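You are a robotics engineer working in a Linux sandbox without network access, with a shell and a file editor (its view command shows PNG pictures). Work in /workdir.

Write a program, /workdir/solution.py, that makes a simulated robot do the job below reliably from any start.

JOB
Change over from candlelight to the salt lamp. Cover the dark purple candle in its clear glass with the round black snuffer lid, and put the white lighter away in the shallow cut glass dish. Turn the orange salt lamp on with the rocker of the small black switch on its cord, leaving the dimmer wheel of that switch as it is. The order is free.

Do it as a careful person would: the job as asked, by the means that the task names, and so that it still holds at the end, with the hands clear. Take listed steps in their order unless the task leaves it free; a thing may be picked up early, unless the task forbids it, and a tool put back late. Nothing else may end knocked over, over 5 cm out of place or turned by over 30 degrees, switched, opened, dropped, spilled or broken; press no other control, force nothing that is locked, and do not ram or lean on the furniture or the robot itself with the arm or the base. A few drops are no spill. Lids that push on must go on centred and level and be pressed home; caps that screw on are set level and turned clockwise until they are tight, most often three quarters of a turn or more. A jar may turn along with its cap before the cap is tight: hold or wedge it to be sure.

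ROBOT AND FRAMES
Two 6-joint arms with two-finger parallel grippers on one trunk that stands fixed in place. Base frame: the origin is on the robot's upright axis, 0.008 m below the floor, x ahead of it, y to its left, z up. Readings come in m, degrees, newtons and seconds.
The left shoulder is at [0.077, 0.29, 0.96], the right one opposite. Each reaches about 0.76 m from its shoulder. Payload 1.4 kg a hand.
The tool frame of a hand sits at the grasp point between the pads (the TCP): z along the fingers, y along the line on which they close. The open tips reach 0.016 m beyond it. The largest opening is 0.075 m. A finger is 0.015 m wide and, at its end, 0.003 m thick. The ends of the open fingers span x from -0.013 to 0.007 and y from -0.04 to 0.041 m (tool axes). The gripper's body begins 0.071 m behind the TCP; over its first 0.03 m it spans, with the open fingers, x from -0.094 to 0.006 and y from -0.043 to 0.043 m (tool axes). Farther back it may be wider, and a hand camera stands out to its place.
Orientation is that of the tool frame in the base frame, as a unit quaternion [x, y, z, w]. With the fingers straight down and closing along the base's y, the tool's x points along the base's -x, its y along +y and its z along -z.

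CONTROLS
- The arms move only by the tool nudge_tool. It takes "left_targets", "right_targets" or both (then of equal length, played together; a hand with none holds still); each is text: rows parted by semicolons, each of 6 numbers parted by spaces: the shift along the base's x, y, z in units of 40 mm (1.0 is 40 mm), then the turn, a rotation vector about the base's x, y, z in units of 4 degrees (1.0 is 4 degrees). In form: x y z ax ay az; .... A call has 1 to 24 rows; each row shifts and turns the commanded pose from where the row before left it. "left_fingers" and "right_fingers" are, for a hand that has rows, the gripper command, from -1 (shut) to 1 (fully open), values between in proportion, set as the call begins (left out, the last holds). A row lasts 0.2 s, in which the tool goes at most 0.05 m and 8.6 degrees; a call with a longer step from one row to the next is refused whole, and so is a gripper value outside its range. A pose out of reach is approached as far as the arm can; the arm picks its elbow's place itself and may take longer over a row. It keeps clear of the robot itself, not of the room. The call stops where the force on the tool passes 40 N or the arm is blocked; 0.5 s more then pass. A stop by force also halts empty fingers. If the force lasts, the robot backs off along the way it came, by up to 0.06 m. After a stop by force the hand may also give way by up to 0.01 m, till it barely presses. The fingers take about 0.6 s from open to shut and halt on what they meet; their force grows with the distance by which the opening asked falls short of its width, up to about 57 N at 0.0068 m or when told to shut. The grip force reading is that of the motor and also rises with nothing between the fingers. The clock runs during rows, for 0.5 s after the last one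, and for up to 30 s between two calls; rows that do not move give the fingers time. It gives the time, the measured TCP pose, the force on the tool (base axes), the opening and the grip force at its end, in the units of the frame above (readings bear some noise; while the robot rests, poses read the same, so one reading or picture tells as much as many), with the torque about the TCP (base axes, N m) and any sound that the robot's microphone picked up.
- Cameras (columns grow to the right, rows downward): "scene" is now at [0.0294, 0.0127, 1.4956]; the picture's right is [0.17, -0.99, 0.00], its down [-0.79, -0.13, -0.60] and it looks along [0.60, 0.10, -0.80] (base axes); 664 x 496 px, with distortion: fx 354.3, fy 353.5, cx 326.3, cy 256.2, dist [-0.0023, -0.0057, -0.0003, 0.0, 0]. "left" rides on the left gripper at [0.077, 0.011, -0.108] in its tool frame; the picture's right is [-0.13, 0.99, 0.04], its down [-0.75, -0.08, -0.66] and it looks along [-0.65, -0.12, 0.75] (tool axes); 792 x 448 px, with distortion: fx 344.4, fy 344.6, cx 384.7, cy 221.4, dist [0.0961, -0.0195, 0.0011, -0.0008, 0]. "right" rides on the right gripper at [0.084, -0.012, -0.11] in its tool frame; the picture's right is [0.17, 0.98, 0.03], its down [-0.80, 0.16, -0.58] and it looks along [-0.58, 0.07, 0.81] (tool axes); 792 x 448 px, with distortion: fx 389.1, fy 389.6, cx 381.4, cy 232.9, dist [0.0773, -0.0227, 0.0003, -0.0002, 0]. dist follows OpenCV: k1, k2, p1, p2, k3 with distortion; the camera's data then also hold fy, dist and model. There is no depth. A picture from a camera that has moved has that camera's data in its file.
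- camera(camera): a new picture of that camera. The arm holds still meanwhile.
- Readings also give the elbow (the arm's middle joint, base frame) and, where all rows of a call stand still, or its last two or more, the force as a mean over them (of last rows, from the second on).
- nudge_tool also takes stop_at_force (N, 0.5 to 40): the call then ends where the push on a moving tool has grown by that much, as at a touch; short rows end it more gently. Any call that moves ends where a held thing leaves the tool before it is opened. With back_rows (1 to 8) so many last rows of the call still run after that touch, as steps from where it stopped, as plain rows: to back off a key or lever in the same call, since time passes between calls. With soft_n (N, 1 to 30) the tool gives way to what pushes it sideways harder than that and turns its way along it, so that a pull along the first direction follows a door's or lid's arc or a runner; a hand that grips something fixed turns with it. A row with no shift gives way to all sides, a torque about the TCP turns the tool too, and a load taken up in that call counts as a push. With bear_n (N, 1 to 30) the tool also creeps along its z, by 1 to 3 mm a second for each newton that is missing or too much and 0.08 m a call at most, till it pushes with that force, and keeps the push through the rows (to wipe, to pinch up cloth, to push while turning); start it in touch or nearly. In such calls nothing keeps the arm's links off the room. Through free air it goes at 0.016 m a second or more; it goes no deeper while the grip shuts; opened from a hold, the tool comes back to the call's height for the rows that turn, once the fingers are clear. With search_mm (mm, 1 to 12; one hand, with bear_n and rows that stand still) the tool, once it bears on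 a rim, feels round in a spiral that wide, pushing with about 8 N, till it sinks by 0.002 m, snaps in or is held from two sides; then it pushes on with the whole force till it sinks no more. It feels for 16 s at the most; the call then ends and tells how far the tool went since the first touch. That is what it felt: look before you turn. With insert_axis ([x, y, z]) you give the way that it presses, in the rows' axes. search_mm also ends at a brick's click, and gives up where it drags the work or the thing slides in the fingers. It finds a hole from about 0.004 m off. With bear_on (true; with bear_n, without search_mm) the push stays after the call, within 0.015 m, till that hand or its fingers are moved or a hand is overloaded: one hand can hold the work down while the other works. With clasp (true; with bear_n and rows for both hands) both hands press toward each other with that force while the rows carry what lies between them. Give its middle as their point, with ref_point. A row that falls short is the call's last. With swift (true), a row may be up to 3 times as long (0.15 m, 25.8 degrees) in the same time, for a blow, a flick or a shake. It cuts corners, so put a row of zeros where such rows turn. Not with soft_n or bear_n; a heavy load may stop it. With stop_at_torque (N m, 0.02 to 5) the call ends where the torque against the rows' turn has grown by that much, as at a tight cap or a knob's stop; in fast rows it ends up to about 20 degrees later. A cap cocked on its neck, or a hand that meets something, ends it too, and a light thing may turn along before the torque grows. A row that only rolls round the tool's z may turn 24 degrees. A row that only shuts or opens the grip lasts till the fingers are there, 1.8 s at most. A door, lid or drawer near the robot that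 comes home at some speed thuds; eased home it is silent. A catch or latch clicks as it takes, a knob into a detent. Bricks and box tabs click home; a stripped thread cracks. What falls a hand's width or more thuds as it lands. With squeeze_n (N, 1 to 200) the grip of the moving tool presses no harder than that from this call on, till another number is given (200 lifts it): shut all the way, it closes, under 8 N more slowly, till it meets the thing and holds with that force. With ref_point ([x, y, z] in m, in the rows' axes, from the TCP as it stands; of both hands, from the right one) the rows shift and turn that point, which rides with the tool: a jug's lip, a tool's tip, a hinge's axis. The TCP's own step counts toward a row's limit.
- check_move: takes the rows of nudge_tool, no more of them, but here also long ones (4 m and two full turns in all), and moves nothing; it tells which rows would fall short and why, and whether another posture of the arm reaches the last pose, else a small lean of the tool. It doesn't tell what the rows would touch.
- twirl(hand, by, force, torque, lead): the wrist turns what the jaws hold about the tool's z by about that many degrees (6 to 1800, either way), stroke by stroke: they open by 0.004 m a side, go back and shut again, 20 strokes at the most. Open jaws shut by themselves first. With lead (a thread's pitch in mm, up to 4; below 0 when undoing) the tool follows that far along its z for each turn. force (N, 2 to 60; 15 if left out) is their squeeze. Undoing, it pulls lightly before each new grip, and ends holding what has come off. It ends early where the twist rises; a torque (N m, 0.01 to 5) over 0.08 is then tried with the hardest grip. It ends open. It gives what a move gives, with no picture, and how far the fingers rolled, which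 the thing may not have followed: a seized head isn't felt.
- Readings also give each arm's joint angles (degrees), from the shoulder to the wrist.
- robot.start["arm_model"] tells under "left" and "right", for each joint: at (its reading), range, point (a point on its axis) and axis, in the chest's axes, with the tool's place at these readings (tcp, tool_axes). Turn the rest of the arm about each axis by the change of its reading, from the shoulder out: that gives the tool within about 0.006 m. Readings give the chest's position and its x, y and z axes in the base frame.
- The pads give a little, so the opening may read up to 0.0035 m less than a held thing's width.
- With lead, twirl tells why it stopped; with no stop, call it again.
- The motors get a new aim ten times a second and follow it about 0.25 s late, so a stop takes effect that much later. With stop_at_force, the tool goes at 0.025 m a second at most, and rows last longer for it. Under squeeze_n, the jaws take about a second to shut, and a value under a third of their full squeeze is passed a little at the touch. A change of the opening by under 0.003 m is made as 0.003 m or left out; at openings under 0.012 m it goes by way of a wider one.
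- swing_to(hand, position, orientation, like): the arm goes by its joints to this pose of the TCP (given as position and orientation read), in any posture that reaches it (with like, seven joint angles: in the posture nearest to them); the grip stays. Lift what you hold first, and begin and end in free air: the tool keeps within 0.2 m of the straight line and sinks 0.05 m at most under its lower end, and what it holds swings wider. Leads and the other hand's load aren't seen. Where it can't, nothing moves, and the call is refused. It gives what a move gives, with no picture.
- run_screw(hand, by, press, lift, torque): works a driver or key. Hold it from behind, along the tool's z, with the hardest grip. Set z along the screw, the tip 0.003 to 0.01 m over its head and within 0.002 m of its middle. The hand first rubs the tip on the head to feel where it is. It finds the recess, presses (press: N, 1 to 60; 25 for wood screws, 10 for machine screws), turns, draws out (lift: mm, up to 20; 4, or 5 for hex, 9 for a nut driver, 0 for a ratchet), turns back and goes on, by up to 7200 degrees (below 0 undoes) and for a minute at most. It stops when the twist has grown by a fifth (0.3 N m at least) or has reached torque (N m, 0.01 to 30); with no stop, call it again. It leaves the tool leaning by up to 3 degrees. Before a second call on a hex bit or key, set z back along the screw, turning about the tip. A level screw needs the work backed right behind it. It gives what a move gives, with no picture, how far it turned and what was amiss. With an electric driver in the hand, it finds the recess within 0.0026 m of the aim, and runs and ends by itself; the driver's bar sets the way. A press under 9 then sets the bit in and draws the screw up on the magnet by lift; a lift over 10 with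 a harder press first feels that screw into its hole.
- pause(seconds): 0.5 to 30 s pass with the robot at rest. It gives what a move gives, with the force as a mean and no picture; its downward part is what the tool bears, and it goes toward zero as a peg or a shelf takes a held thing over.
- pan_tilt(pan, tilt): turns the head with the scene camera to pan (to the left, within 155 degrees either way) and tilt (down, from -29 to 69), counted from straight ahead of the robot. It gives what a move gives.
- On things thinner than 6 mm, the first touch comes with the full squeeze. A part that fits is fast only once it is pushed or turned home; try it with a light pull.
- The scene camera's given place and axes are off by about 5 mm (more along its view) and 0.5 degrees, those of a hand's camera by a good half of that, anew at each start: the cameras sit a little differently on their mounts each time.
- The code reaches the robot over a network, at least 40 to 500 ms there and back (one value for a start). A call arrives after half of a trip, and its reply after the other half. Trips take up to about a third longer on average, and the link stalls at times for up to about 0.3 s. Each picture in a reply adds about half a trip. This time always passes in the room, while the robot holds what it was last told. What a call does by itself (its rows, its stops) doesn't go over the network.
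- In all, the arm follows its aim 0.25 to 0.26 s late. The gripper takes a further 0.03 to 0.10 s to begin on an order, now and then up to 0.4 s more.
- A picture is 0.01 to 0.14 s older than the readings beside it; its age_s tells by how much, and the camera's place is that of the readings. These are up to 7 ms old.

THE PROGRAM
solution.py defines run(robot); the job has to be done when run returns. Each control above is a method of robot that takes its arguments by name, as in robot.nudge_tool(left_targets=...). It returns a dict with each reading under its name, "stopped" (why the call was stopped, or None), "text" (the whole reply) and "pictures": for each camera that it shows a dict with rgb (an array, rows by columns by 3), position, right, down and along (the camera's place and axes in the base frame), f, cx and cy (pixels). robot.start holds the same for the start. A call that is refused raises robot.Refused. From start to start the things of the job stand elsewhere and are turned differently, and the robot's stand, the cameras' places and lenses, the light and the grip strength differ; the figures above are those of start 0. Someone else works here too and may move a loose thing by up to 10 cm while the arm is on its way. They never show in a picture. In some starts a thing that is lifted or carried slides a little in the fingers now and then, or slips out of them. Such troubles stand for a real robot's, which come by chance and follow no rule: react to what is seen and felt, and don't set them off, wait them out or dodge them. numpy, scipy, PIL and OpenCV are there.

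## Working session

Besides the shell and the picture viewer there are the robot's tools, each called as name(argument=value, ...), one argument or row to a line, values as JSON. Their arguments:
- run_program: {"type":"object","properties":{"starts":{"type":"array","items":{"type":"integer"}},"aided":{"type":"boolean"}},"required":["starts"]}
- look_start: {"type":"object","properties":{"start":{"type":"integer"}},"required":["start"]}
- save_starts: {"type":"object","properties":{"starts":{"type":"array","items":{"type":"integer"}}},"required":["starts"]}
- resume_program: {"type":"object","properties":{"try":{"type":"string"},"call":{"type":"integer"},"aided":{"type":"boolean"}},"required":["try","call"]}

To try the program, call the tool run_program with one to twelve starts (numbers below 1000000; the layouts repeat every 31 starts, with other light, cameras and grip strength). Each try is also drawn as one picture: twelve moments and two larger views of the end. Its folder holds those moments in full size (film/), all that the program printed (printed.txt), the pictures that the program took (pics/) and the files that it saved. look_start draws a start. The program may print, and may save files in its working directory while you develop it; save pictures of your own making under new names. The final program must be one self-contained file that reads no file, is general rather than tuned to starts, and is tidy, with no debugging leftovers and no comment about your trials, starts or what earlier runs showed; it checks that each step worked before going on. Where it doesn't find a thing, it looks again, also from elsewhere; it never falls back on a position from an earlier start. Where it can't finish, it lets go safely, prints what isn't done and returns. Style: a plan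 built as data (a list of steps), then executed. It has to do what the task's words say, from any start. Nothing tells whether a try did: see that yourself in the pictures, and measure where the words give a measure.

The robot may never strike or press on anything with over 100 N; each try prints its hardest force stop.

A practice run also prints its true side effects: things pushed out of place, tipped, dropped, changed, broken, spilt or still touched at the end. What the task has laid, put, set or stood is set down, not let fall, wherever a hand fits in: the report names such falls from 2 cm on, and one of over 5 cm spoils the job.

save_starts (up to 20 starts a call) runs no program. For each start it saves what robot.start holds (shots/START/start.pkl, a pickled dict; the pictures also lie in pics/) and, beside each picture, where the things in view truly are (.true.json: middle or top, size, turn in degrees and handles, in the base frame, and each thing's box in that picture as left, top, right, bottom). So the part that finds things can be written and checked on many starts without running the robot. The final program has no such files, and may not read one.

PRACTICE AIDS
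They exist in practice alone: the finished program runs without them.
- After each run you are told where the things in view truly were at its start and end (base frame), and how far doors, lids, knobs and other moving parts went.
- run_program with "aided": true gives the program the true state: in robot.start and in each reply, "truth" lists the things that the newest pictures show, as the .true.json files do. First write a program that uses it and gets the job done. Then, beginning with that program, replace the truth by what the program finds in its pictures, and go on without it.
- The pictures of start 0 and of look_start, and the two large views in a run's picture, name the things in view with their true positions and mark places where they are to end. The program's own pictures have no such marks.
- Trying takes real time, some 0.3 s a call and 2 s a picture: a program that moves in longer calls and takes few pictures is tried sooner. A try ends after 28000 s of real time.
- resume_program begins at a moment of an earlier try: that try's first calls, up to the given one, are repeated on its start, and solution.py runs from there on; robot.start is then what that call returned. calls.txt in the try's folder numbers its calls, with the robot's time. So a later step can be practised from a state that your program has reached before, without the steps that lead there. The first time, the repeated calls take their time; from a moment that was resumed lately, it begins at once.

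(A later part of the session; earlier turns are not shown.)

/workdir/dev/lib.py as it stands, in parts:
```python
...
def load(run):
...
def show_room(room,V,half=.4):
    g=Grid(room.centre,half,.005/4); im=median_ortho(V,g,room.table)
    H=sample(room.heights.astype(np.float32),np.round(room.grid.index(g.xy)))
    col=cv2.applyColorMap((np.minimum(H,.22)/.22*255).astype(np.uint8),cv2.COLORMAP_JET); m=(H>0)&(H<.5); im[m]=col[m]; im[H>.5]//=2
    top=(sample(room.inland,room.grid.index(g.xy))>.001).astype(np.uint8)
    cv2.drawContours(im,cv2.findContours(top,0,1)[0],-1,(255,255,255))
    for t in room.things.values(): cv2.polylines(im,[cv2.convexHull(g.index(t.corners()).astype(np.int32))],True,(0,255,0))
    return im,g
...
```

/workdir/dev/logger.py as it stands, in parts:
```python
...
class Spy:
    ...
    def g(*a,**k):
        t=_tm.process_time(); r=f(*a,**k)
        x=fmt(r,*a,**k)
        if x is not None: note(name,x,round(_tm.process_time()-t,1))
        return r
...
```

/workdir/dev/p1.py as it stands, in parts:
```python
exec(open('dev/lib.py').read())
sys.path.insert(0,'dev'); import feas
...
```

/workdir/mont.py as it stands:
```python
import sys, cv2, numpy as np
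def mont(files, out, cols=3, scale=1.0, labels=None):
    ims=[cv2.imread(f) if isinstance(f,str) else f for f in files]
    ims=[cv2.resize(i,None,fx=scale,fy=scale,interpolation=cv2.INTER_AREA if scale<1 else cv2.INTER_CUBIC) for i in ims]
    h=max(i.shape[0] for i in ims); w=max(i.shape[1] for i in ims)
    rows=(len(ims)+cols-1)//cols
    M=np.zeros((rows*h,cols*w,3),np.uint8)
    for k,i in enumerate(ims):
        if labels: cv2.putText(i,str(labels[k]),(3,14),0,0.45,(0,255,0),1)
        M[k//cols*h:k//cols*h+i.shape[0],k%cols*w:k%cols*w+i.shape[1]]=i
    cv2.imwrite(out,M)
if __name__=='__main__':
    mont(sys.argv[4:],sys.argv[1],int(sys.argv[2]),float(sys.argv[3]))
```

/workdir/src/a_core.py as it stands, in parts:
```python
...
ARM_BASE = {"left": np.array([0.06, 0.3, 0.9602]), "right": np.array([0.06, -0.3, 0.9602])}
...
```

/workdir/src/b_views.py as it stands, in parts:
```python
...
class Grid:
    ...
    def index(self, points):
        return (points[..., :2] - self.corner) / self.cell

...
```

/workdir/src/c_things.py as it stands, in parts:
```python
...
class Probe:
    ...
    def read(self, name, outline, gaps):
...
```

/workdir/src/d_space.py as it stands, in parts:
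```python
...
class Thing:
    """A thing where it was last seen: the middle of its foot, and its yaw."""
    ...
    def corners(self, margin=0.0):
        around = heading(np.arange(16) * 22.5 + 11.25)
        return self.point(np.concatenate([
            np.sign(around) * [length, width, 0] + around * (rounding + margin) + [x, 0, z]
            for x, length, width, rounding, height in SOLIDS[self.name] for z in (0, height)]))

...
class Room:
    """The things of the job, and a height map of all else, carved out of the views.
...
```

run_program(
  starts=[4,17,7,24],
  aided=true,
)

```text
start 4: the program ran to its end; ended at 364 s after 181 calls; force stops 0; side effects: none; picture: runs/027_start4/film.png
truly, at the start (base frame, m): candle snuffer lid middle [0.497, -0.033, 0.765], turned -131.0 degrees; glass candle middle [0.591, -0.116, 0.79], turned -129.0 degrees; lighter middle [0.698, -0.066, 0.758], turned -93.0 degrees; cut glass dish middle [0.592, 0.052, 0.763], turned -117.0 degrees; salt lamp switch middle [0.728, -0.252, 0.766], turned to -12.0 degrees (shut -12.0, open 12.0); lipstick cap middle [0.355, 0.082, 0.801], turned -82.0 degrees; lipstick middle [0.355, 0.082, 0.785], turned -82.0 degrees; lipstick cap middle [0.441, 0.129, 0.801], turned -159.0 degrees; lipstick middle [0.441, 0.129, 0.785], turned -159.0 degrees; lipstick cap middle [0.479, 0.092, 0.801], turned -148.0 degrees; lipstick middle [0.479, 0.092, 0.785], turned -148.0 degrees; palette lid middle [0.55, 0.22, 0.763], turned to -0.0 degrees (shut 0.0, open 135.0); eyeshadow palette middle [0.55, 0.22, 0.756], turned -65.0 degrees; dimmer dial middle [0.705, -0.231, 0.77], turned to 120.0 degrees (shut -120.0, open 120.0); eyeshadow pot lid middle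 [0.652, 0.2, 0.772], turned -118.0 degrees; cord switch middle [0.716, -0.241, 0.759], turned 137.0 degrees
truly, at the end (base frame, m): candle snuffer lid middle [0.59, -0.117, 0.841], turned -143.0 degrees; glass candle middle [0.591, -0.116, 0.79], turned -129.0 degrees; lighter middle [0.59, 0.046, 0.779], turned -159.0 degrees; cut glass dish middle [0.591, 0.052, 0.763], turned -117.0 degrees; salt lamp switch middle [0.728, -0.252, 0.766], turned to 12.0 degrees (shut -12.0, open 12.0); lipstick cap middle [0.355, 0.082, 0.801], turned -82.0 degrees; lipstick cap middle [0.441, 0.129, 0.801], turned -159.0 degrees; lipstick middle [0.355, 0.082, 0.785], turned -82.0 degrees; lipstick middle [0.441, 0.129, 0.785], turned -159.0 degrees; lipstick cap middle [0.479, 0.092, 0.801], turned -148.0 degrees; lipstick middle [0.479, 0.092, 0.785], turned -148.0 degrees; palette lid middle [0.55, 0.22, 0.763], turned to -0.0 degrees (shut 0.0, open 135.0); eyeshadow palette middle [0.55, 0.22, 0.756], turned -65.0 degrees; swatch card middle [0.615, 0.284, 0.752], turned -128.0 degrees
truly, parts that move: salt lamp switch turns from -12 (shut) to 12 (open) degrees: -12 at the start, -12 to 12 on the way, 12 at the end; palette lid turns from 0 (shut) to 135 (open) degrees: -0 at the start, -0 to -0 on the way, -0 at the end; dimmer dial turns from -120 (shut) to 120 (open) degrees: 120 at the start, 120 to 120 on the way, 120 at the end; lighter button slides from 0 (shut) to 4 (open) mm: -0 at the start, -0 to 0.3 on the way, -0 at the end
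182 calls 44 views 55 cpu s

start 17: the program ran to its end; ended at 479 s after 255 calls; force stops 0; side effects: none; picture: runs/027_start17/film.png
truly, at the start (base frame, m): candle snuffer lid middle [0.528, 0.12, 0.779], turned 171.0 degrees; glass candle middle [0.615, 0.074, 0.804], turned 47.0 degrees; lighter middle [0.717, 0.067, 0.772], turned -34.0 degrees; cut glass dish middle [0.623, 0.209, 0.777], turned -143.0 degrees; lipstick cap middle [0.452, 0.204, 0.815], turned -116.0 degrees; lipstick middle [0.452, 0.204, 0.799], turned -116.0 degrees; lipstick cap middle [0.458, 0.288, 0.815], turned 177.0 degrees; lipstick middle [0.458, 0.288, 0.799], turned 177.0 degrees; lipstick cap middle [0.544, 0.258, 0.815], turned -149.0 degrees; lipstick middle [0.544, 0.258, 0.799], turned -149.0 degrees; palette lid middle [0.617, 0.344, 0.777], turned to -0.0 degrees (shut 0.0, open 135.0); eyeshadow palette middle [0.617, 0.344, 0.77], turned -85.0 degrees; eyeshadow pot lid middle [0.677, 0.313, 0.786], turned -116.0 degrees; eyeshadow pot middle [0.677, 0.313, 0.776], turned -116.0 degrees; nail polish cap middle [0.735, 0.282, 0.803], turned -152.0 degrees; makeup sponge middle [0.735, 0.222, 0.785]
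truly, at the end (base frame, m): candle snuffer lid middle [0.613, 0.072, 0.855], turned 145.0 degrees; glass candle middle [0.614, 0.074, 0.804], turned 48.0 degrees; lighter middle [0.613, 0.205, 0.79], turned 34.0 degrees; cut glass dish middle [0.626, 0.21, 0.777], turned -144.0 degrees; salt lamp switch middle [0.732, -0.109, 0.78], turned to 12.0 degrees (shut -12.0, open 12.0); lipstick cap middle [0.458, 0.288, 0.815], turned 177.0 degrees; lipstick middle [0.458, 0.288, 0.799], turned 177.0 degrees; lipstick cap middle [0.452, 0.204, 0.815], turned -116.0 degrees; lipstick middle [0.452, 0.204, 0.799], turned -116.0 degrees; lipstick cap middle [0.544, 0.258, 0.815], turned -149.0 degrees; lipstick middle [0.544, 0.258, 0.799], turned -149.0 degrees; palette lid middle [0.617, 0.344, 0.777], turned to -0.0 degrees (shut 0.0, open 135.0); eyeshadow palette middle [0.617, 0.344, 0.77], turned -85.0 degrees
truly, parts that move: palette lid turns from 0 (shut) to 135 (open) degrees: -0 at the start, -0 to -0 on the way, -0 at the end; salt lamp switch turns from -12 (shut) to 12 (open) degrees: -12 at the start, -12 to 12 on the way, 12 at the end; lighter button slides from 0 (shut) to 4 (open) mm: -0 at the start, -0 to -0 on the way, -0 at the end; dimmer dial turns from -120 (shut) to 120 (open) degrees: 120 at the start, 120 to 120 on the way, 120 at the end; mirror head turns from 0 (shut) to 180 (open) degrees: 0 at the start, 0 to 0 on the way, 0 at the end
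Setback: the lid is no longer where it was
256 calls 65 views 68 cpu s

start 7: the program ran to its end; ended at 275 s after 124 calls; force stops 0; side effects: none; picture: runs/027_start7/film.png
truly, at the start (base frame, m): candle snuffer lid middle [0.322, 0.439, 0.783], turned -173.0 degrees; glass candle middle [0.52, 0.484, 0.808], turned 159.0 degrees; lighter middle [0.411, 0.491, 0.775], turned -110.0 degrees; cut glass dish middle [0.314, 0.531, 0.781], turned -98.0 degrees; salt lamp switch middle [0.662, 0.447, 0.784], turned to -12.0 degrees (shut -12.0, open 12.0); lipstick cap middle [0.171, 0.476, 0.819], turned -130.0 degrees; lipstick cap middle [0.203, 0.515, 0.819], turned -106.0 degrees; lipstick middle [0.203, 0.515, 0.803], turned -106.0 degrees; lighter button middle [0.392, 0.458, 0.775], slid to -0.0 (shut 0.0, open 0.004); lipstick cap middle [0.23, 0.562, 0.819], turned -96.0 degrees; palette lid middle [0.184, 0.668, 0.781], turned to -0.0 degrees (shut 0.0, open 135.0); eyeshadow palette middle [0.184, 0.668, 0.774], turned -14.0 degrees; makeup sponge middle [0.404, 0.654, 0.788]; eyeshadow pot lid middle [0.285, 0.69, 0.79], turned -58.0 degrees; eyeshadow pot middle [0.285, 0.69, 0.78], turned -58.0 degrees; dimmer dial middle [0.632, 0.445, 0.788], turned to 120.0 degrees (shut -120.0, open 120.0)
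truly, at the end (base frame, m): candle snuffer lid middle [0.532, 0.532, 0.859], turned 163.0 degrees; glass candle middle [0.53, 0.534, 0.808], turned 161.0 degrees; lighter middle [0.298, 0.523, 0.794], turned -143.0 degrees; cut glass dish middle [0.311, 0.531, 0.781], turned -99.0 degrees; salt lamp switch middle [0.661, 0.447, 0.784], turned to 12.0 degrees (shut -12.0, open 12.0); lipstick cap middle [0.171, 0.476, 0.819], turned -130.0 degrees; lipstick cap middle [0.203, 0.515, 0.819], turned -106.0 degrees; lipstick cap middle [0.23, 0.562, 0.819], turned -96.0 degrees; lipstick middle [0.203, 0.515, 0.803], turned -106.0 degrees; palette lid middle [0.184, 0.668, 0.781], turned to -0.0 degrees (shut 0.0, open 135.0); eyeshadow pot lid middle [0.285, 0.69, 0.79], turned -58.0 degrees; eyeshadow pot middle [0.285, 0.69, 0.78], turned -58.0 degrees; nail polish cap middle [0.357, 0.691, 0.807], turned -100.0 degrees; nail polish bottle middle [0.357, 0.691, 0.787], turned -100.0 degrees; makeup sponge middle [0.404, 0.654, 0.788]; foundation cap middle [0.464, 0.766, 0.847], turned -111.0 degrees
truly, parts that move: salt lamp switch turns from -12 (shut) to 12 (open) degrees: -12 at the start, -12 to 12 on the way, 12 at the end; lighter button slides from 0 (shut) to 4 (open) mm: -0 at the start, -0 to -0 on the way, -0 at the end; palette lid turns from 0 (shut) to 135 (open) degrees: -0 at the start, -0 to -0 on the way, -0 at the end; dimmer dial turns from -120 (shut) to 120 (open) degrees: 120 at the start, 120 to 120 on the way, 120 at the end
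125 calls 33 views 23 cpu s

start 24: the program ran to its end; ended at 768 s after 389 calls; force stops 0; side effects: none; picture: runs/027_start24/film.png
truly, at the start (base frame, m): candle snuffer lid middle [0.522, 0.021, 0.782], turned -99.0 degrees; glass candle middle [0.642, -0.088, 0.808], turned 39.0 degrees; lighter middle [0.719, -0.043, 0.775], turned 12.0 degrees; cut glass dish middle [0.631, 0.066, 0.78], turned -147.0 degrees; lipstick cap middle [0.434, 0.067, 0.819], turned -177.0 degrees; lipstick cap middle [0.468, 0.135, 0.819], turned -149.0 degrees; lipstick middle [0.434, 0.067, 0.802], turned -177.0 degrees; lipstick middle [0.468, 0.135, 0.802], turned -149.0 degrees; lipstick cap middle [0.534, 0.091, 0.819], turned -140.0 degrees; lipstick middle [0.534, 0.091, 0.802], turned -140.0 degrees; palette lid middle [0.58, 0.237, 0.78], turned to -0.0 degrees (shut 0.0, open 135.0); eyeshadow palette middle [0.58, 0.237, 0.773], turned -74.0 degrees; eyeshadow pot lid middle [0.671, 0.164, 0.789], turned -134.0 degrees; eyeshadow pot middle [0.671, 0.164, 0.78], turned -134.0 degrees; swatch card middle [0.658, 0.309, 0.77], turned -128.0 degrees
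truly, at the end (base frame, m): candle snuffer lid middle [0.642, -0.087, 0.859], turned -117.0 degrees; glass candle middle [0.642, -0.088, 0.808], turned 39.0 degrees; lighter middle [0.729, -0.07, 0.775], turned 29.0 degrees; cut glass dish middle [0.631, 0.066, 0.78], turned -147.0 degrees; salt lamp switch middle [0.763, -0.228, 0.784], turned to 12.0 degrees (shut -12.0, open 12.0); lipstick cap middle [0.468, 0.135, 0.819], turned -149.0 degrees; lipstick middle [0.468, 0.135, 0.802], turned -149.0 degrees; lipstick cap middle [0.434, 0.067, 0.819], turned -177.0 degrees; lipstick middle [0.434, 0.067, 0.802], turned -177.0 degrees; palette lid middle [0.58, 0.237, 0.78], turned to -0.0 degrees (shut 0.0, open 135.0); lipstick cap middle [0.534, 0.091, 0.819], turned -140.0 degrees; eyeshadow palette middle [0.58, 0.237, 0.773], turned -74.0 degrees; lipstick middle [0.534, 0.091, 0.802], turned -140.0 degrees
truly, parts that move: palette lid turns from 0 (shut) to 135 (open) degrees: -0 at the start, -0 to -0 on the way, -0 at the end; salt lamp switch turns from -12 (shut) to 12 (open) degrees: -12 at the start, -12 to 12 on the way, 12 at the end; lighter button slides from 0 (shut) to 4 (open) mm: -0 at the start, -0 to -0 on the way, -0 at the end; dimmer dial turns from -120 (shut) to 120 (open) degrees: 120 at the start, 120 to 120 on the way, 120 at the end
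Not done: put the lighter in the dish
390 calls 101 views 97 cpu s
```

```bash
cd /workdir && python3 dev/brief.py '027_*'
```

```text
== 027_start17 L17 256 calls: 50/v21 find lamp s0.77 h-0 | 50/v21 find candle s0.94 h-0 e[0 1] | 50/v21 find lid s0.90 h-0 e[1 0]{d98 z-25 t0} | 50/v21 find dish s0.88 h-0 e[1 -2] | 50/v21 find lighter s0.91 h-0 e[-1 1]{d170 z-5 t0} | 50/v21 find switch s0.87 h-0 | 50 taking NONE | 50 push r c20.5 t64 | v22 lig None | 61/v25 find lighter s0.94 h-0 e[-1 -1]{d170 z-5 t0} | 78/v28 find lighter s0.90 h-0 e[1 -1]{d169 z-5 t0} | 78 taking NONE | 78 push r c20 t61 | v29 lig None | 87/v32 find lighter s0.80 h-0 e[1 0]{d169 z-5 t0} | 104/v35 find lighter s0.88 h-0 e[-1 0]{d167 z-5 t0} | 104 taking NONE | 104 push r c21.2 t64 | v36 lig None | 114/v39 find lighter s0.82 h-0 e[1 -1]{d167 z-5 t0} | 131/v42 find lighter s0.85 h-0 e[0 1]{d165 z-5 t0} | 131 taking NONE | 131 push l c21 t54 | v43 lig [-2 -9 2] | 153/v46 find lighter s0.75 h-0 e[1 2]{d160 z-5 t0} | 153 taking l c13.5 t53 | 153 push l c19.5 t49 | v47 lig [-2 -1 -3] | grip21.6 | 166 setting l c2.2 t43 | v48 dis [-2 1 -2] | 194/v51 find lighter s0.66 h18 e[1 -4]{d14 z13 t10} | 195 lamp_glows False | 195 press r c2.4 t44 | v53 swi [-0 2 -1] | 216 lamp_glows True | 216 taking l c4.2 t36 | v56 lid None | 225/v59 find lid s0.91 h-0 e[2 2]{d125 z-25 t0} | 225 SETBACK the lid is no longer where it was | 225 taking l c4.5 t36 | v60 lid [-1 -1 -1] | grip15.9 | 236 setting l c2.8 t36 | v61 can [-1 -1 -0] | 253/v64 find lid s0.81 h76 e[2 1]{d2 z51 t0}
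== 027_start24 L24 390 calls: 51/v21 find lamp s0.83 h-0 | 51/v21 find candle s0.93 h-0 e[-0 1] | 51/v21 find lid s0.93 h-0 e[-0 0]{d162 z-26 t0} | 51/v21 find dish s0.87 h-0 e[-3 -1] | 51/v21 find lighter s0.82 h-0 e[-2 1]{d140 z-5 t0} | 51/v21 find switch s0.88 h-0 | 51 taking NONE | 51 push l c22.8 t52 | v22 lig [-0 0 -0] | 72/v25 find lighter s0.78 h-0 e[-0 1]{d159 z-5 t0} | 72 taking NONE | 72 push l c22.3 t61 | v26 lig None | 81/v29 find lighter s0.90 h-0 e[-2 2]{d159 z-5 t0} | 100/v32 find lighter s0.89 h-0 e[-1 1]{d162 z-5 t0} | 100 taking NONE | 100 push l c21.2 t58 | v33 lig [2 -4 1] | 119/v36 find lighter None | 127/v40 find lighter s0.69 h-0 e[0 4]{d169 z-5 t0} | 134/v43 find lighter s0.85 h-0 e[-1 2]{d169 z-5 t0} | 134 taking NONE | 134 push r c23.3 t61 | v44 lig None | 145/v47 find lighter s0.82 h-0 e[1 0]{d169 z-5 t0} | 163/v50 find lighter s0.91 h-0 e[0 -1]{d169 z-5 t0} | 163 taking NONE | 163 push r c22.9 t61 | v51 lig [-1 -0 -2] | 183/v54 find lighter s0.90 h-0 e[0 -0]{d169 z-5 t0} | 183 taking NONE | 183 push r c23.1 t61 | v55 lig [-1 -0 -2] | 203/v58 find lighter s0.83 h-0 e[0 0]{d169 z-5 t0} | 203 taking NONE | 203 push r c23.1 t61 | v59 lig [-1 -1 -2] | 223/v62 find lighter s0.85 h-0 e[-1 0]{d169 z-5 t0} | 223 taking NONE | 223 push r c22.8 t61 | v63 lig [0 -2 -1] | 243/v66 find lighter s0.88 h-0 e[0 1]{d169 z-5 t0} | 243 taking NONE | 243 push r c23.2 t61 | v67 lig [-0 -1 -2] | 263/v70 find lighter s0.76 h-0 e[-0 -1]{d169 z-5 t0} | 263 taking NONE | 263 push r c23.1 t58 | v71 lig None | 272/v74 find lighter s0.76 h-0 e[-0 1]{d169 z-5 t0} | 289/v77 find lighter s0.85 h-0 e[1 -1]{d168 z-5 t0} | 289 taking NONE | 289 push r c23.2 t61 | v78 lig None | 299/v81 find lighter s0.89 h-0 e[1 -0]{d168 z-5 t0} | 316/v84 find lighter s0.72 h-0 e[-0 -1]{d168 z-5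 t0} | 316 taking NONE | 316 push r c23 t61 | v85 lig None | 325/v88 find lighter s0.84 h-0 e[0 1]{d168 z-5 t0} | 343/v91 find lighter s0.80 h-0 e[-1 -1]{d168 z-5 t0} | 346 lamp_glows False | 346 press r c3.3 t50 | v94 swi [1 0 1] | 360 lamp_glows True | 360 taking r c4.4 t40 | v96 lid [-1 1 0] | grip15.8 | 371 setting r c3.6 t39 | v97 can [1 -0 1] | 388/v100 find lid s0.86 h76 e[2 2]{d1 z51 t0}
== 027_start4 L4 182 calls: 50/v21 find lamp s0.86 h0 | 50/v21 find candle s0.90 h0 e[1 -0] | 50/v21 find lid s0.92 h0 e[1 0]{d125 z-25 t0} | 50/v21 find dish s0.91 h0 e[1 -0] | 50/v21 find lighter s0.96 h0 e[0 -0]{d159 z-5 t0} | 50/v21 find switch s0.83 h0 | 50 taking NONE | 50 push r c13.6 t54 | v22 lig [1 -2 -3] | 74/v25 find lighter s0.82 h0 e[-1 -3]{d198 z-5 t0} | 74 taking NONE | 74 push r c12.7 t43 | v26 lig [0 3 -1] | 94/v29 find lighter s0.86 h0 e[-0 -3]{d189 z-5 t0} | 94 taking r c9.3 t52 | v30 lig [1 -0 -0] | grip21.8 | 107 setting r c0.3 t43 | v31 dis [4 -8 1] | 130/v34 find lighter s0.71 h18 e[1 -3]{d6 z16 t16} | 133 lamp_glows False | 133 press r c2.4 t42 | v37 swi [0 -1 0] | 151 lamp_glows True | 151 taking r c3.9 t27 | v39 lid [-1 -1 -2] | grip15.8 | 163 setting r c3.5 t27 | v40 can [-1 0 -1] | 180/v43 find lid s0.85 h76 e[1 -1]{d1 z51 t0}
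== 027_start7 L7 125 calls: 28/v11 find lamp s0.80 h-0 | 28/v11 find candle None | 36/v15 find candle s0.90 h-0 e[-0 1] | 43/v18 find candle s0.90 h-0 e[-1 1] | 43/v18 find lid s0.93 h-0 e[1 1]{d229 z-25 t0} | 43/v18 find dish s0.78 h-0 e[0 2] | 43/v18 find lighter s0.97 h-0 e[1 2]{d105 z-6 t0} | 43/v18 find switch s0.82 h-0 | 43 taking l c0.1 t4 | v19 lig [-1 -1 -0] | grip21.7 | 56 setting l c0 t4 | v20 dis [-6 -0 -2] | 74/v23 find lighter s0.96 h18 e[1 2]{d15 z13 t10} | 75 lamp_glows False | 75 press l c3.1 t40 | v25 swi [1 -3 0] | 94 lamp_glows True | 94 taking l c3.8 t24 | v28 lid [-0 -0 -0] | grip15.7 | 105 setting l c3.6 t24 | v29 can [1 0 0] | 123/v32 find lid s0.82 h76 e[0 2]{d3 z51 t0}
```

```bash
cd /workdir && cat dev/p1.py dev/p3.py | head -70; cat > dev/t33.py <<'E'
exec(open('dev/lib.py').read())
ims=[]
for run in sys.argv[1:]:
    sc=load('runs/'+run); V=sc.calibration.views; n0=V[-1].ncall
    th={x[3][0]:Thing(x[3][0],x[3][1][[0,1,3]],x[3][1][2]) for x in sc.d['notes'] if x[2]=='find' and x[0]<=n0 and x[3][1] is not None}
    room=Room(th,sc.table,V); room.centre=th['lighter'].foot-[.04,0,0]; im,g=show_room(room,V,.25)
    for k,x in enumerate(x for x in sc.d['notes'] if x[2]=='find' and x[0]>n0 and x[3][0]=='lighter' and x[3][1] is not None):
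        cv2.polylines(im,[cv2.convexHull(g.index(Thing('lighter',x[3][1][[0,1,3]],0).corners()).astype(np.int32))],True,(0,0,255))
    for b in ARM_BASE.values():
        for r in(.65,.7): cv2.circle(im,g.index(b).astype(int).tolist(),int(r/g.cell),(255,0,255))
    ims.append(cv2.flip(cv2.transpose(im),-1))
cv2.imwrite('tmp.png',np.hstack(ims))
E
python3 dev/t33.py 027_start24 027_start17 027_start4
```

```text
exec(open('dev/lib.py').read())
sys.path.insert(0,'dev'); import feas
def synth(s):
    d,obs,tz=feas.layout(s)
    for r in glob.glob('runs/0*_start*/log.pkl'):
        if 'salt lamp switch' not in d and int(r.split('start')[1].split('/')[0])%31==s and int(r[5:8])>=8:
            d['salt lamp switch']=truth_at(pickle.load(open(r,'rb'))['log'],40)['salt lamp switch']
    if 'salt lamp switch' not in d:
        c=np.array(d['cut glass dish']['centre']); u=heading(135); a=heading(45); o=c-.31*u-(.02 if s==16 else .12)*a
        d['salt lamp switch']=dict(pivot=o,axis=a)
    things={n:Thing(n,truepose(d,n),tz) for n in KINDS}
    t=d['salt lamp switch']; a=np.array(t['axis'][:2]); o=np.array(t['pivot'][:2]); u=np.array([-a[1],a[0]])
    cyl=[(*v[:2],.015,.08) for k,v in obs.items() if 'lip' in k]+[(*(o+.218*a+.14*u),.05,.12),(*(o+.28*a+.12*u),.05,.2)]
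    for n,r,h in(('makeup sponge',.025,.045),('eyeshadow pot',.025,.04),('eyeshadow palette',.05,.03),('nail polish cap',.015,.055)):
        if n in d: cyl.append((*d[n]['centre'][:2],r,h))
    def chart(self,views):
        self.inland[:]=(self.grid.xy-o)@a+.055
        for x,y,r,h in cyl: self.heights[norm(self.grid.xy-[x,y])<r]=h
    Room.chart=chart; room=Room(things,tz,[1])
    sc=Scene(Fake(pickle.load(open(f'shots/{s}/start.pkl','rb')))); sc.room=room; sc.workers=[a for a in sc.arms if norm((room.centre-ARM_BASE[a.side])[:2])<.75]
    return sc
def desc(m): 
    q=m.arm.solve(m.position,m.axes); return '%s c%.1f t%.0f r%.0f'%(m.arm.side[0],m.cost,np.degrees(np.arccos(-m.axes[2,2])),q[5]) if m.cost<NEVER else 'NONE'
def story(sc,n):
    out=n+': '; ch={a:grips_for(a,sc.room,n) for a in sc.workers}
    for k in range(5):
        th=sc.room.things[n]; m=plan_taking(ch,sc.room,th)
        if m.cost>12:
            sl=plan_push(ch,sc.room,th)
            if sl.cost<min(m.cost-1,NEVER):
                end=sl.end[2]; out+='P(%s %s y%.0f) '%(desc(sl),((end-th.pose)[:2]*100).round().astype(int),end[2]-th.yaw); sc.room.things[n]=Thing(n,end,th.foot[2]); continue
        break
    if m.cost<NEVER:
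        ask=wrap(bearing(np.cross(m.axes[:,1],UP))-th.yaw,180); F=turn(2,th.yaw+ask); al=((m.position+m.axes@PAD-th.foot)@heading(th.yaw))
        pl=np.array([al,0,0])-F.T@m.axes@PAD; pl[2]=m.position[2]-th.foot[2]
        out+=('a%.0f x%.0f '%(ask,al*1000) if n!='lid' else '')+('RELAY ' if plan_setting(m.arm,sc.room,Hold(n,pl,F.T@m.axes)).cost>RELAY else '')
    c=sc.room.things[SITES[n]]; sc.room.things[n]=Thing(n,c.pose,c.foot[2]+(GLASS_HEIGHT if n=='lid' else .02))
    return out+desc(m)
def press(sc): return 'sw: '+desc(plan_press(sc.workers,sc.room,sc.room.things['switch'].point([-.022,0,.016])))
if __name__=='__main__':
  order=sys.argv[1].split(',')
  for s in (map(int,sys.argv[2:]) if sys.argv[2:] else range(31)):
    sc=synth(s); t=time.time()
    print(s,' | '.join(press(sc) if n=='sw' else story(sc,n) for n in order),'%.0fs'%(time.time()-t),flush=True)
exec(open('dev/p1.py').read().split("if __name__")[0])
def draw(sc,label='',moves=()):
    room=sc.room; g=Grid([.62,.02] if len(sc.workers)>1 else room.centre,.3,.002); H=sample(room.heights,np.round(room.grid.index(g.xy)))
    im=np.full(g.xy.shape[:2]+(3,),255,np.uint8); im[room.from_edge(g.xy)<=0]=200; m=(H>0)&(H<.5); im[m]=cv2.applyColorMap((np.minimum(H,.22)/.22*255).astype(np.uint8),cv2.COLORMAP_JET)[m]; im[H>.5]=90
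    for t in room.things.values(): cv2.fillConvexPoly(im,cv2.convexHull(g.index(t.corners()).astype(np.int32)),dict(lamp=(0,140,255),candle=(120,0,120),lid=(0,0,0),dish=(200,200,120),lighter=(0,0,255),switch=(60,60,60))[t.name])
    for b in ARM_BASE.values():
        for r in(.7,): cv2.circle(im,g.index(b).astype(int).tolist(),int(r/.002),(0,150,0))
        cv2.line(im,g.index(b).astype(int).tolist(),g.index(room.things['lighter'].foot).astype(int).tolist(),(0,150,0))
    for m in moves:
        c,r=arm_spheres(m.arm.side,m.arm.solve(m.position,m.axes),hand_spheres(m.opening))
        for a,b in zip(c,r): cv2.circle(im,g.index(a).astype(int).tolist(),int(b/.002),(255,0,0))
    im=np.ascontiguousarray(im.transpose(1,0,2)[::-1,::-1]); cv2.putText(im,label,(3,290),0,.6,(0,0,0)); return im
if __name__=='__main__':
    ims=[draw(synth(int(s)),s) for s in sys.argv[1:]]
    cv2.imwrite('tmp.png',np.vstack([np.hstack(ims[i:i+4]) for i in range(0,len(ims),4)]))
```

View /workdir/tmp.png

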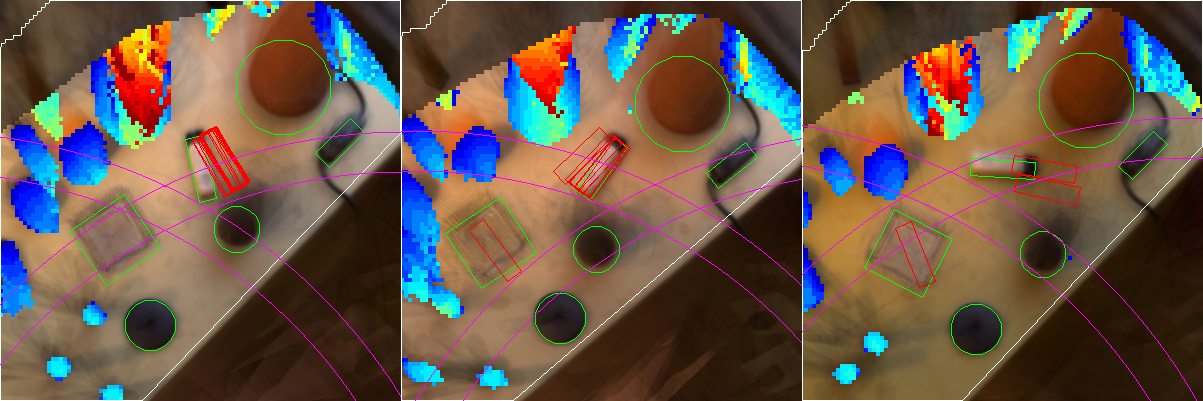

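```bash
cd /workdir && grep -n -i "drag\|slide" dev/x*.py bak1/*.py dev/base*.py | cut -c1-200 | head -20; ls runs | head -40 | tr '\n' ' '; for r in runs/01[0-6]*; do echo $r $(head -c 300 $r/printed.txt | tr '\n' ' '); done
```

```text
bak1/g_plans.py:2:# Choosing how to take, set down, slide and press.
bak1/h_job.py:33:def slide(scene, name, move):
bak1/h_job.py:50:        if move.cost > 8 and (pull := plan_slide(scene.workers, scene.room, thing)).cost < min(move.cost - 1, NEVER):
bak1/h_job.py:51:            slide(scene, name, pull)
003_start0 004_start93 004_start94 005_start10 005_start7 006_start10 006_start7 007_start0 007_start1 007_start5 007_start7 008_start27 008_start9 009_start20 009_start24 009_start30 009_start46 009_start50 009_start60 009_start79 010_start9 011_start9 012_start9 013_start9 014_start9 015_start9 016_start20 017_start20 018_start9 019_start9 020_start20 020_start9 021_start0 021_start17 021_start30 021_start4 021_start7 021_start9 022_start30 022_start4 runs/010_start9 Traceback (most recent call last): File "solution.py", line 1496, in run put(sc,'lid'); put(sc,'lighter') ~~~^^^^^^^^^^^^^^ File "solution.py", line 1431, in put arm, tilt, foot = take(scene, name) ~~~~^^^^^^^^^^^^^ File "solution.py", line 1427
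runs/011_start9 0 161.3 tip 69.1 [-0. -0.9 -2.6] [-1 5 -4 0] [-5.3 2.8 1.3] [0.708, -0.031] 152.0 d 164.1 tip 51.2 [-3.9 -1.5 -9.7] [-4 4 10 -7] [-0.2 1.5 2. ] [0.708, -0.031] 152.0 w 165.9 tip 51.4 [-3.9 -1.5 -9.9] [-4 4 10 -7] [ 0.7 -0.4 2.4] [0.708, -0.031] 152.0 w 167.7 tip 51.4 [-3.9 -1.5 -9.9] [-4
runs/012_start9 l 30 0 inl107 t30.7 tip-1.1 m19.5 F7 | t30.8 tip-1.6 m19.0 F11 | t30.8 tip-2.8 m17.8 F17 | t30.8 tip-3.5 m17.1 F22 l 46 0 inl38 t46.6 tip-1.6 m6.4 F2 | t46.6 tip-2.8 m5.2 F7 | t47.0 tip-2.9 m4.0 F7 | t47.3 tip-4.5 m1.9 F12 l 52 0 inl39 t52.3 tip3.7 m-3.7 F2 | t52.6 tip-2.1 m-10.2 F5 | t53.1 tip-3.2
runs/013_start9 Traceback (most recent call last): File "solution.py", line 1531, in run arm.line(p+.008*UP); arm.settle(axes=(1,1,0)); arm.look() ~^~~~~~~~ TypeError: unsupported operand type(s) for +: 'NoneType' and 'float'
runs/014_start9 0 [-21.4 1.2 26.6] [-5.1 -0.8 0.5] -12.0 [('left_mean force', [2.48, -0.59, 1.82]), ('right_mean force', [-6.58, -1.14, 1.53]), ("right joints allow a turn about the tool's z of", [20.0, -70.0])] 1 [-21.5 1. 20.4] [-6.6 -1.3 1.9] -12.0 [('left_mean force', [2.66, -1.18, 1.77]), ('right_mean
runs/015_start9 [-0. 0.5 0.3 0.9 -0.1 0.1] 1.5 [-21.1 -0.6 12.1] [ 3.8 -0.1 3.6] -11.1 3.0 [-20.9 -0.7 11.4] [-4.2 -0.6 4.4] -11.3 4.5 [-21.5 -0.5 8. ] [ 0.5 -0.4 4.6] 12.0 click
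runs/016_start20 18 [-0.1 -2. 0.1] [ 1.6 -2.8 -2.1] 0.0216 0 0 [-1. -0. 33.] y1 t1 | [ 0.3 -1.1 12.2] [ 1. 1. 28.] y1 t1 [0.296, -0.409, 0.778] 0.004 0 [ 4. 1. 34.] y0 t1 | [ 4.7 -3.7 9.9] [ 8. 1. 26.] y1 t4 [0.297, -0.409, 0.778] 0.008 0 [ 9. -1. 35.] y0 t4 | [ 1.2 -1. 8.1] [10. -0. 25.] y1 t7 [0.296, -0.40
```

```bash
cd /workdir && sed -n 30,46p bak1/h_job.py; cut -c1-110 runs/011_start9/printed.txt | awk 'NR%2==1' | head -40
```

```text
    arm.line(arm.goal[0] + height * UP)


def slide(scene, name, move):
    arm = move.arm
    arm.grip = 0
    position = hover_over(scene, move, name)
    if position is not None:
        shift = move.to - move.position
        come_down(arm, position - 0.006 * UP, 0.014)
        arm.line(arm.goal[0] + shift, pace=0.008)
        rise(arm)
        scene.locate(name, arm, scene.things[name].foot + shift)


def take(scene, name):
    """Picks a thing up, after pulling it within reach if need be. Returns arm, tilt and foot."""
0 161.3 tip 69.1 [-0.  -0.9 -2.6] [-1  5 -4  0] [-5.3  2.8  1.3] [0.708, -0.031] 152.0
w 165.9 tip 51.4 [-3.9 -1.5 -9.9] [-4  4 10 -7] [ 0.7 -0.4  2.4] [0.708, -0.031] 152.0
w 169.6 tip 51.4 [-3.9 -1.5 -9.9] [-4  4 10 -7] [-0.1  0.1  1.5] [0.708, -0.031] 152.0
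d 176.4 tip 48.5 [-3.7 -1.7 -9.9] [-4  5  8 -6] [0.7 0.1 1.8] [0.708, -0.031] 152.0
d 178.7 tip 39.6 [-2.9 -1.6 -7.1] [ -3   2  12 -11] [ 3.8 -2.3  0. ] [0.708, -0.031] 152.0
u 180.8 tip 39.5 [-2.8 -1.4 -1. ] [-3 -4  7  0] [1.9 0.3 0.8] [0.708, -0.031] 152.0
u 182.9 tip 39.7 [-2.5 -1.7  4.8] [ -3 -10   8   4] [ 7.9 -3.4 -3.1] [0.708, -0.031] 152.0
u 185.2 tip 35.3 [ 0.3 -3.3 15. ] [ -3 -16   6   0] [ 0.9  0.6 -2.2] [0.708, -0.031] 152.0
d 187.3 tip 36.0 [-0.2 -2.5  5.4] [-3 -8  9 -8] [ 0.8 -0.6  0.9] [0.708, -0.031] 152.0
d 189.4 tip 37.4 [-1.7 -1.4 -4.9] [-2  3  5 -6] [ 3.  -1.   0.6] [0.708, -0.031] 152.0
d 191.5 tip 32.7 [-1.3 -1.4 -9.2] [-2 10  0 -8] [-4.1  2.1  2. ] [0.708, -0.031] 152.0
d 193.6 tip 20.5 [-0.9 -1.8 -6. ] [-2  7  1 -8] [-4.   3.4  1.7] [0.708, -0.031] 152.0
d 195.7 tip 9.1 [-0.1 -2.  -3.6] [ -2   5   2 -10] [-13.    7.6   4. ] [0.708, -0.031] 152.0
d 197.8 tip 7.5 [ -3.1  -0.4 -10.9] [-2  9  3 -5] [-1.8  0.8  2.6] [0.708, -0.032] 152.0
x 200.8 tip 7.6 [-10.5   0.9 -10. ] [-4 -4 13 18] [ 7.7 -3.5 -1.5] [0.705, -0.031] 152.0
x 203.8 tip -2.2 [-6.6 -2.2  0.4] [-5 -9 10  8] [ 8.  -5.1 -2.8] [0.703, -0.031] 148.0
x 206.6 tip -1.7 [-6.2 -2.   0.6] [-4 -8 10  6] [ 5.3 -2.1 -1.3] [0.703, -0.031] 148.0
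```

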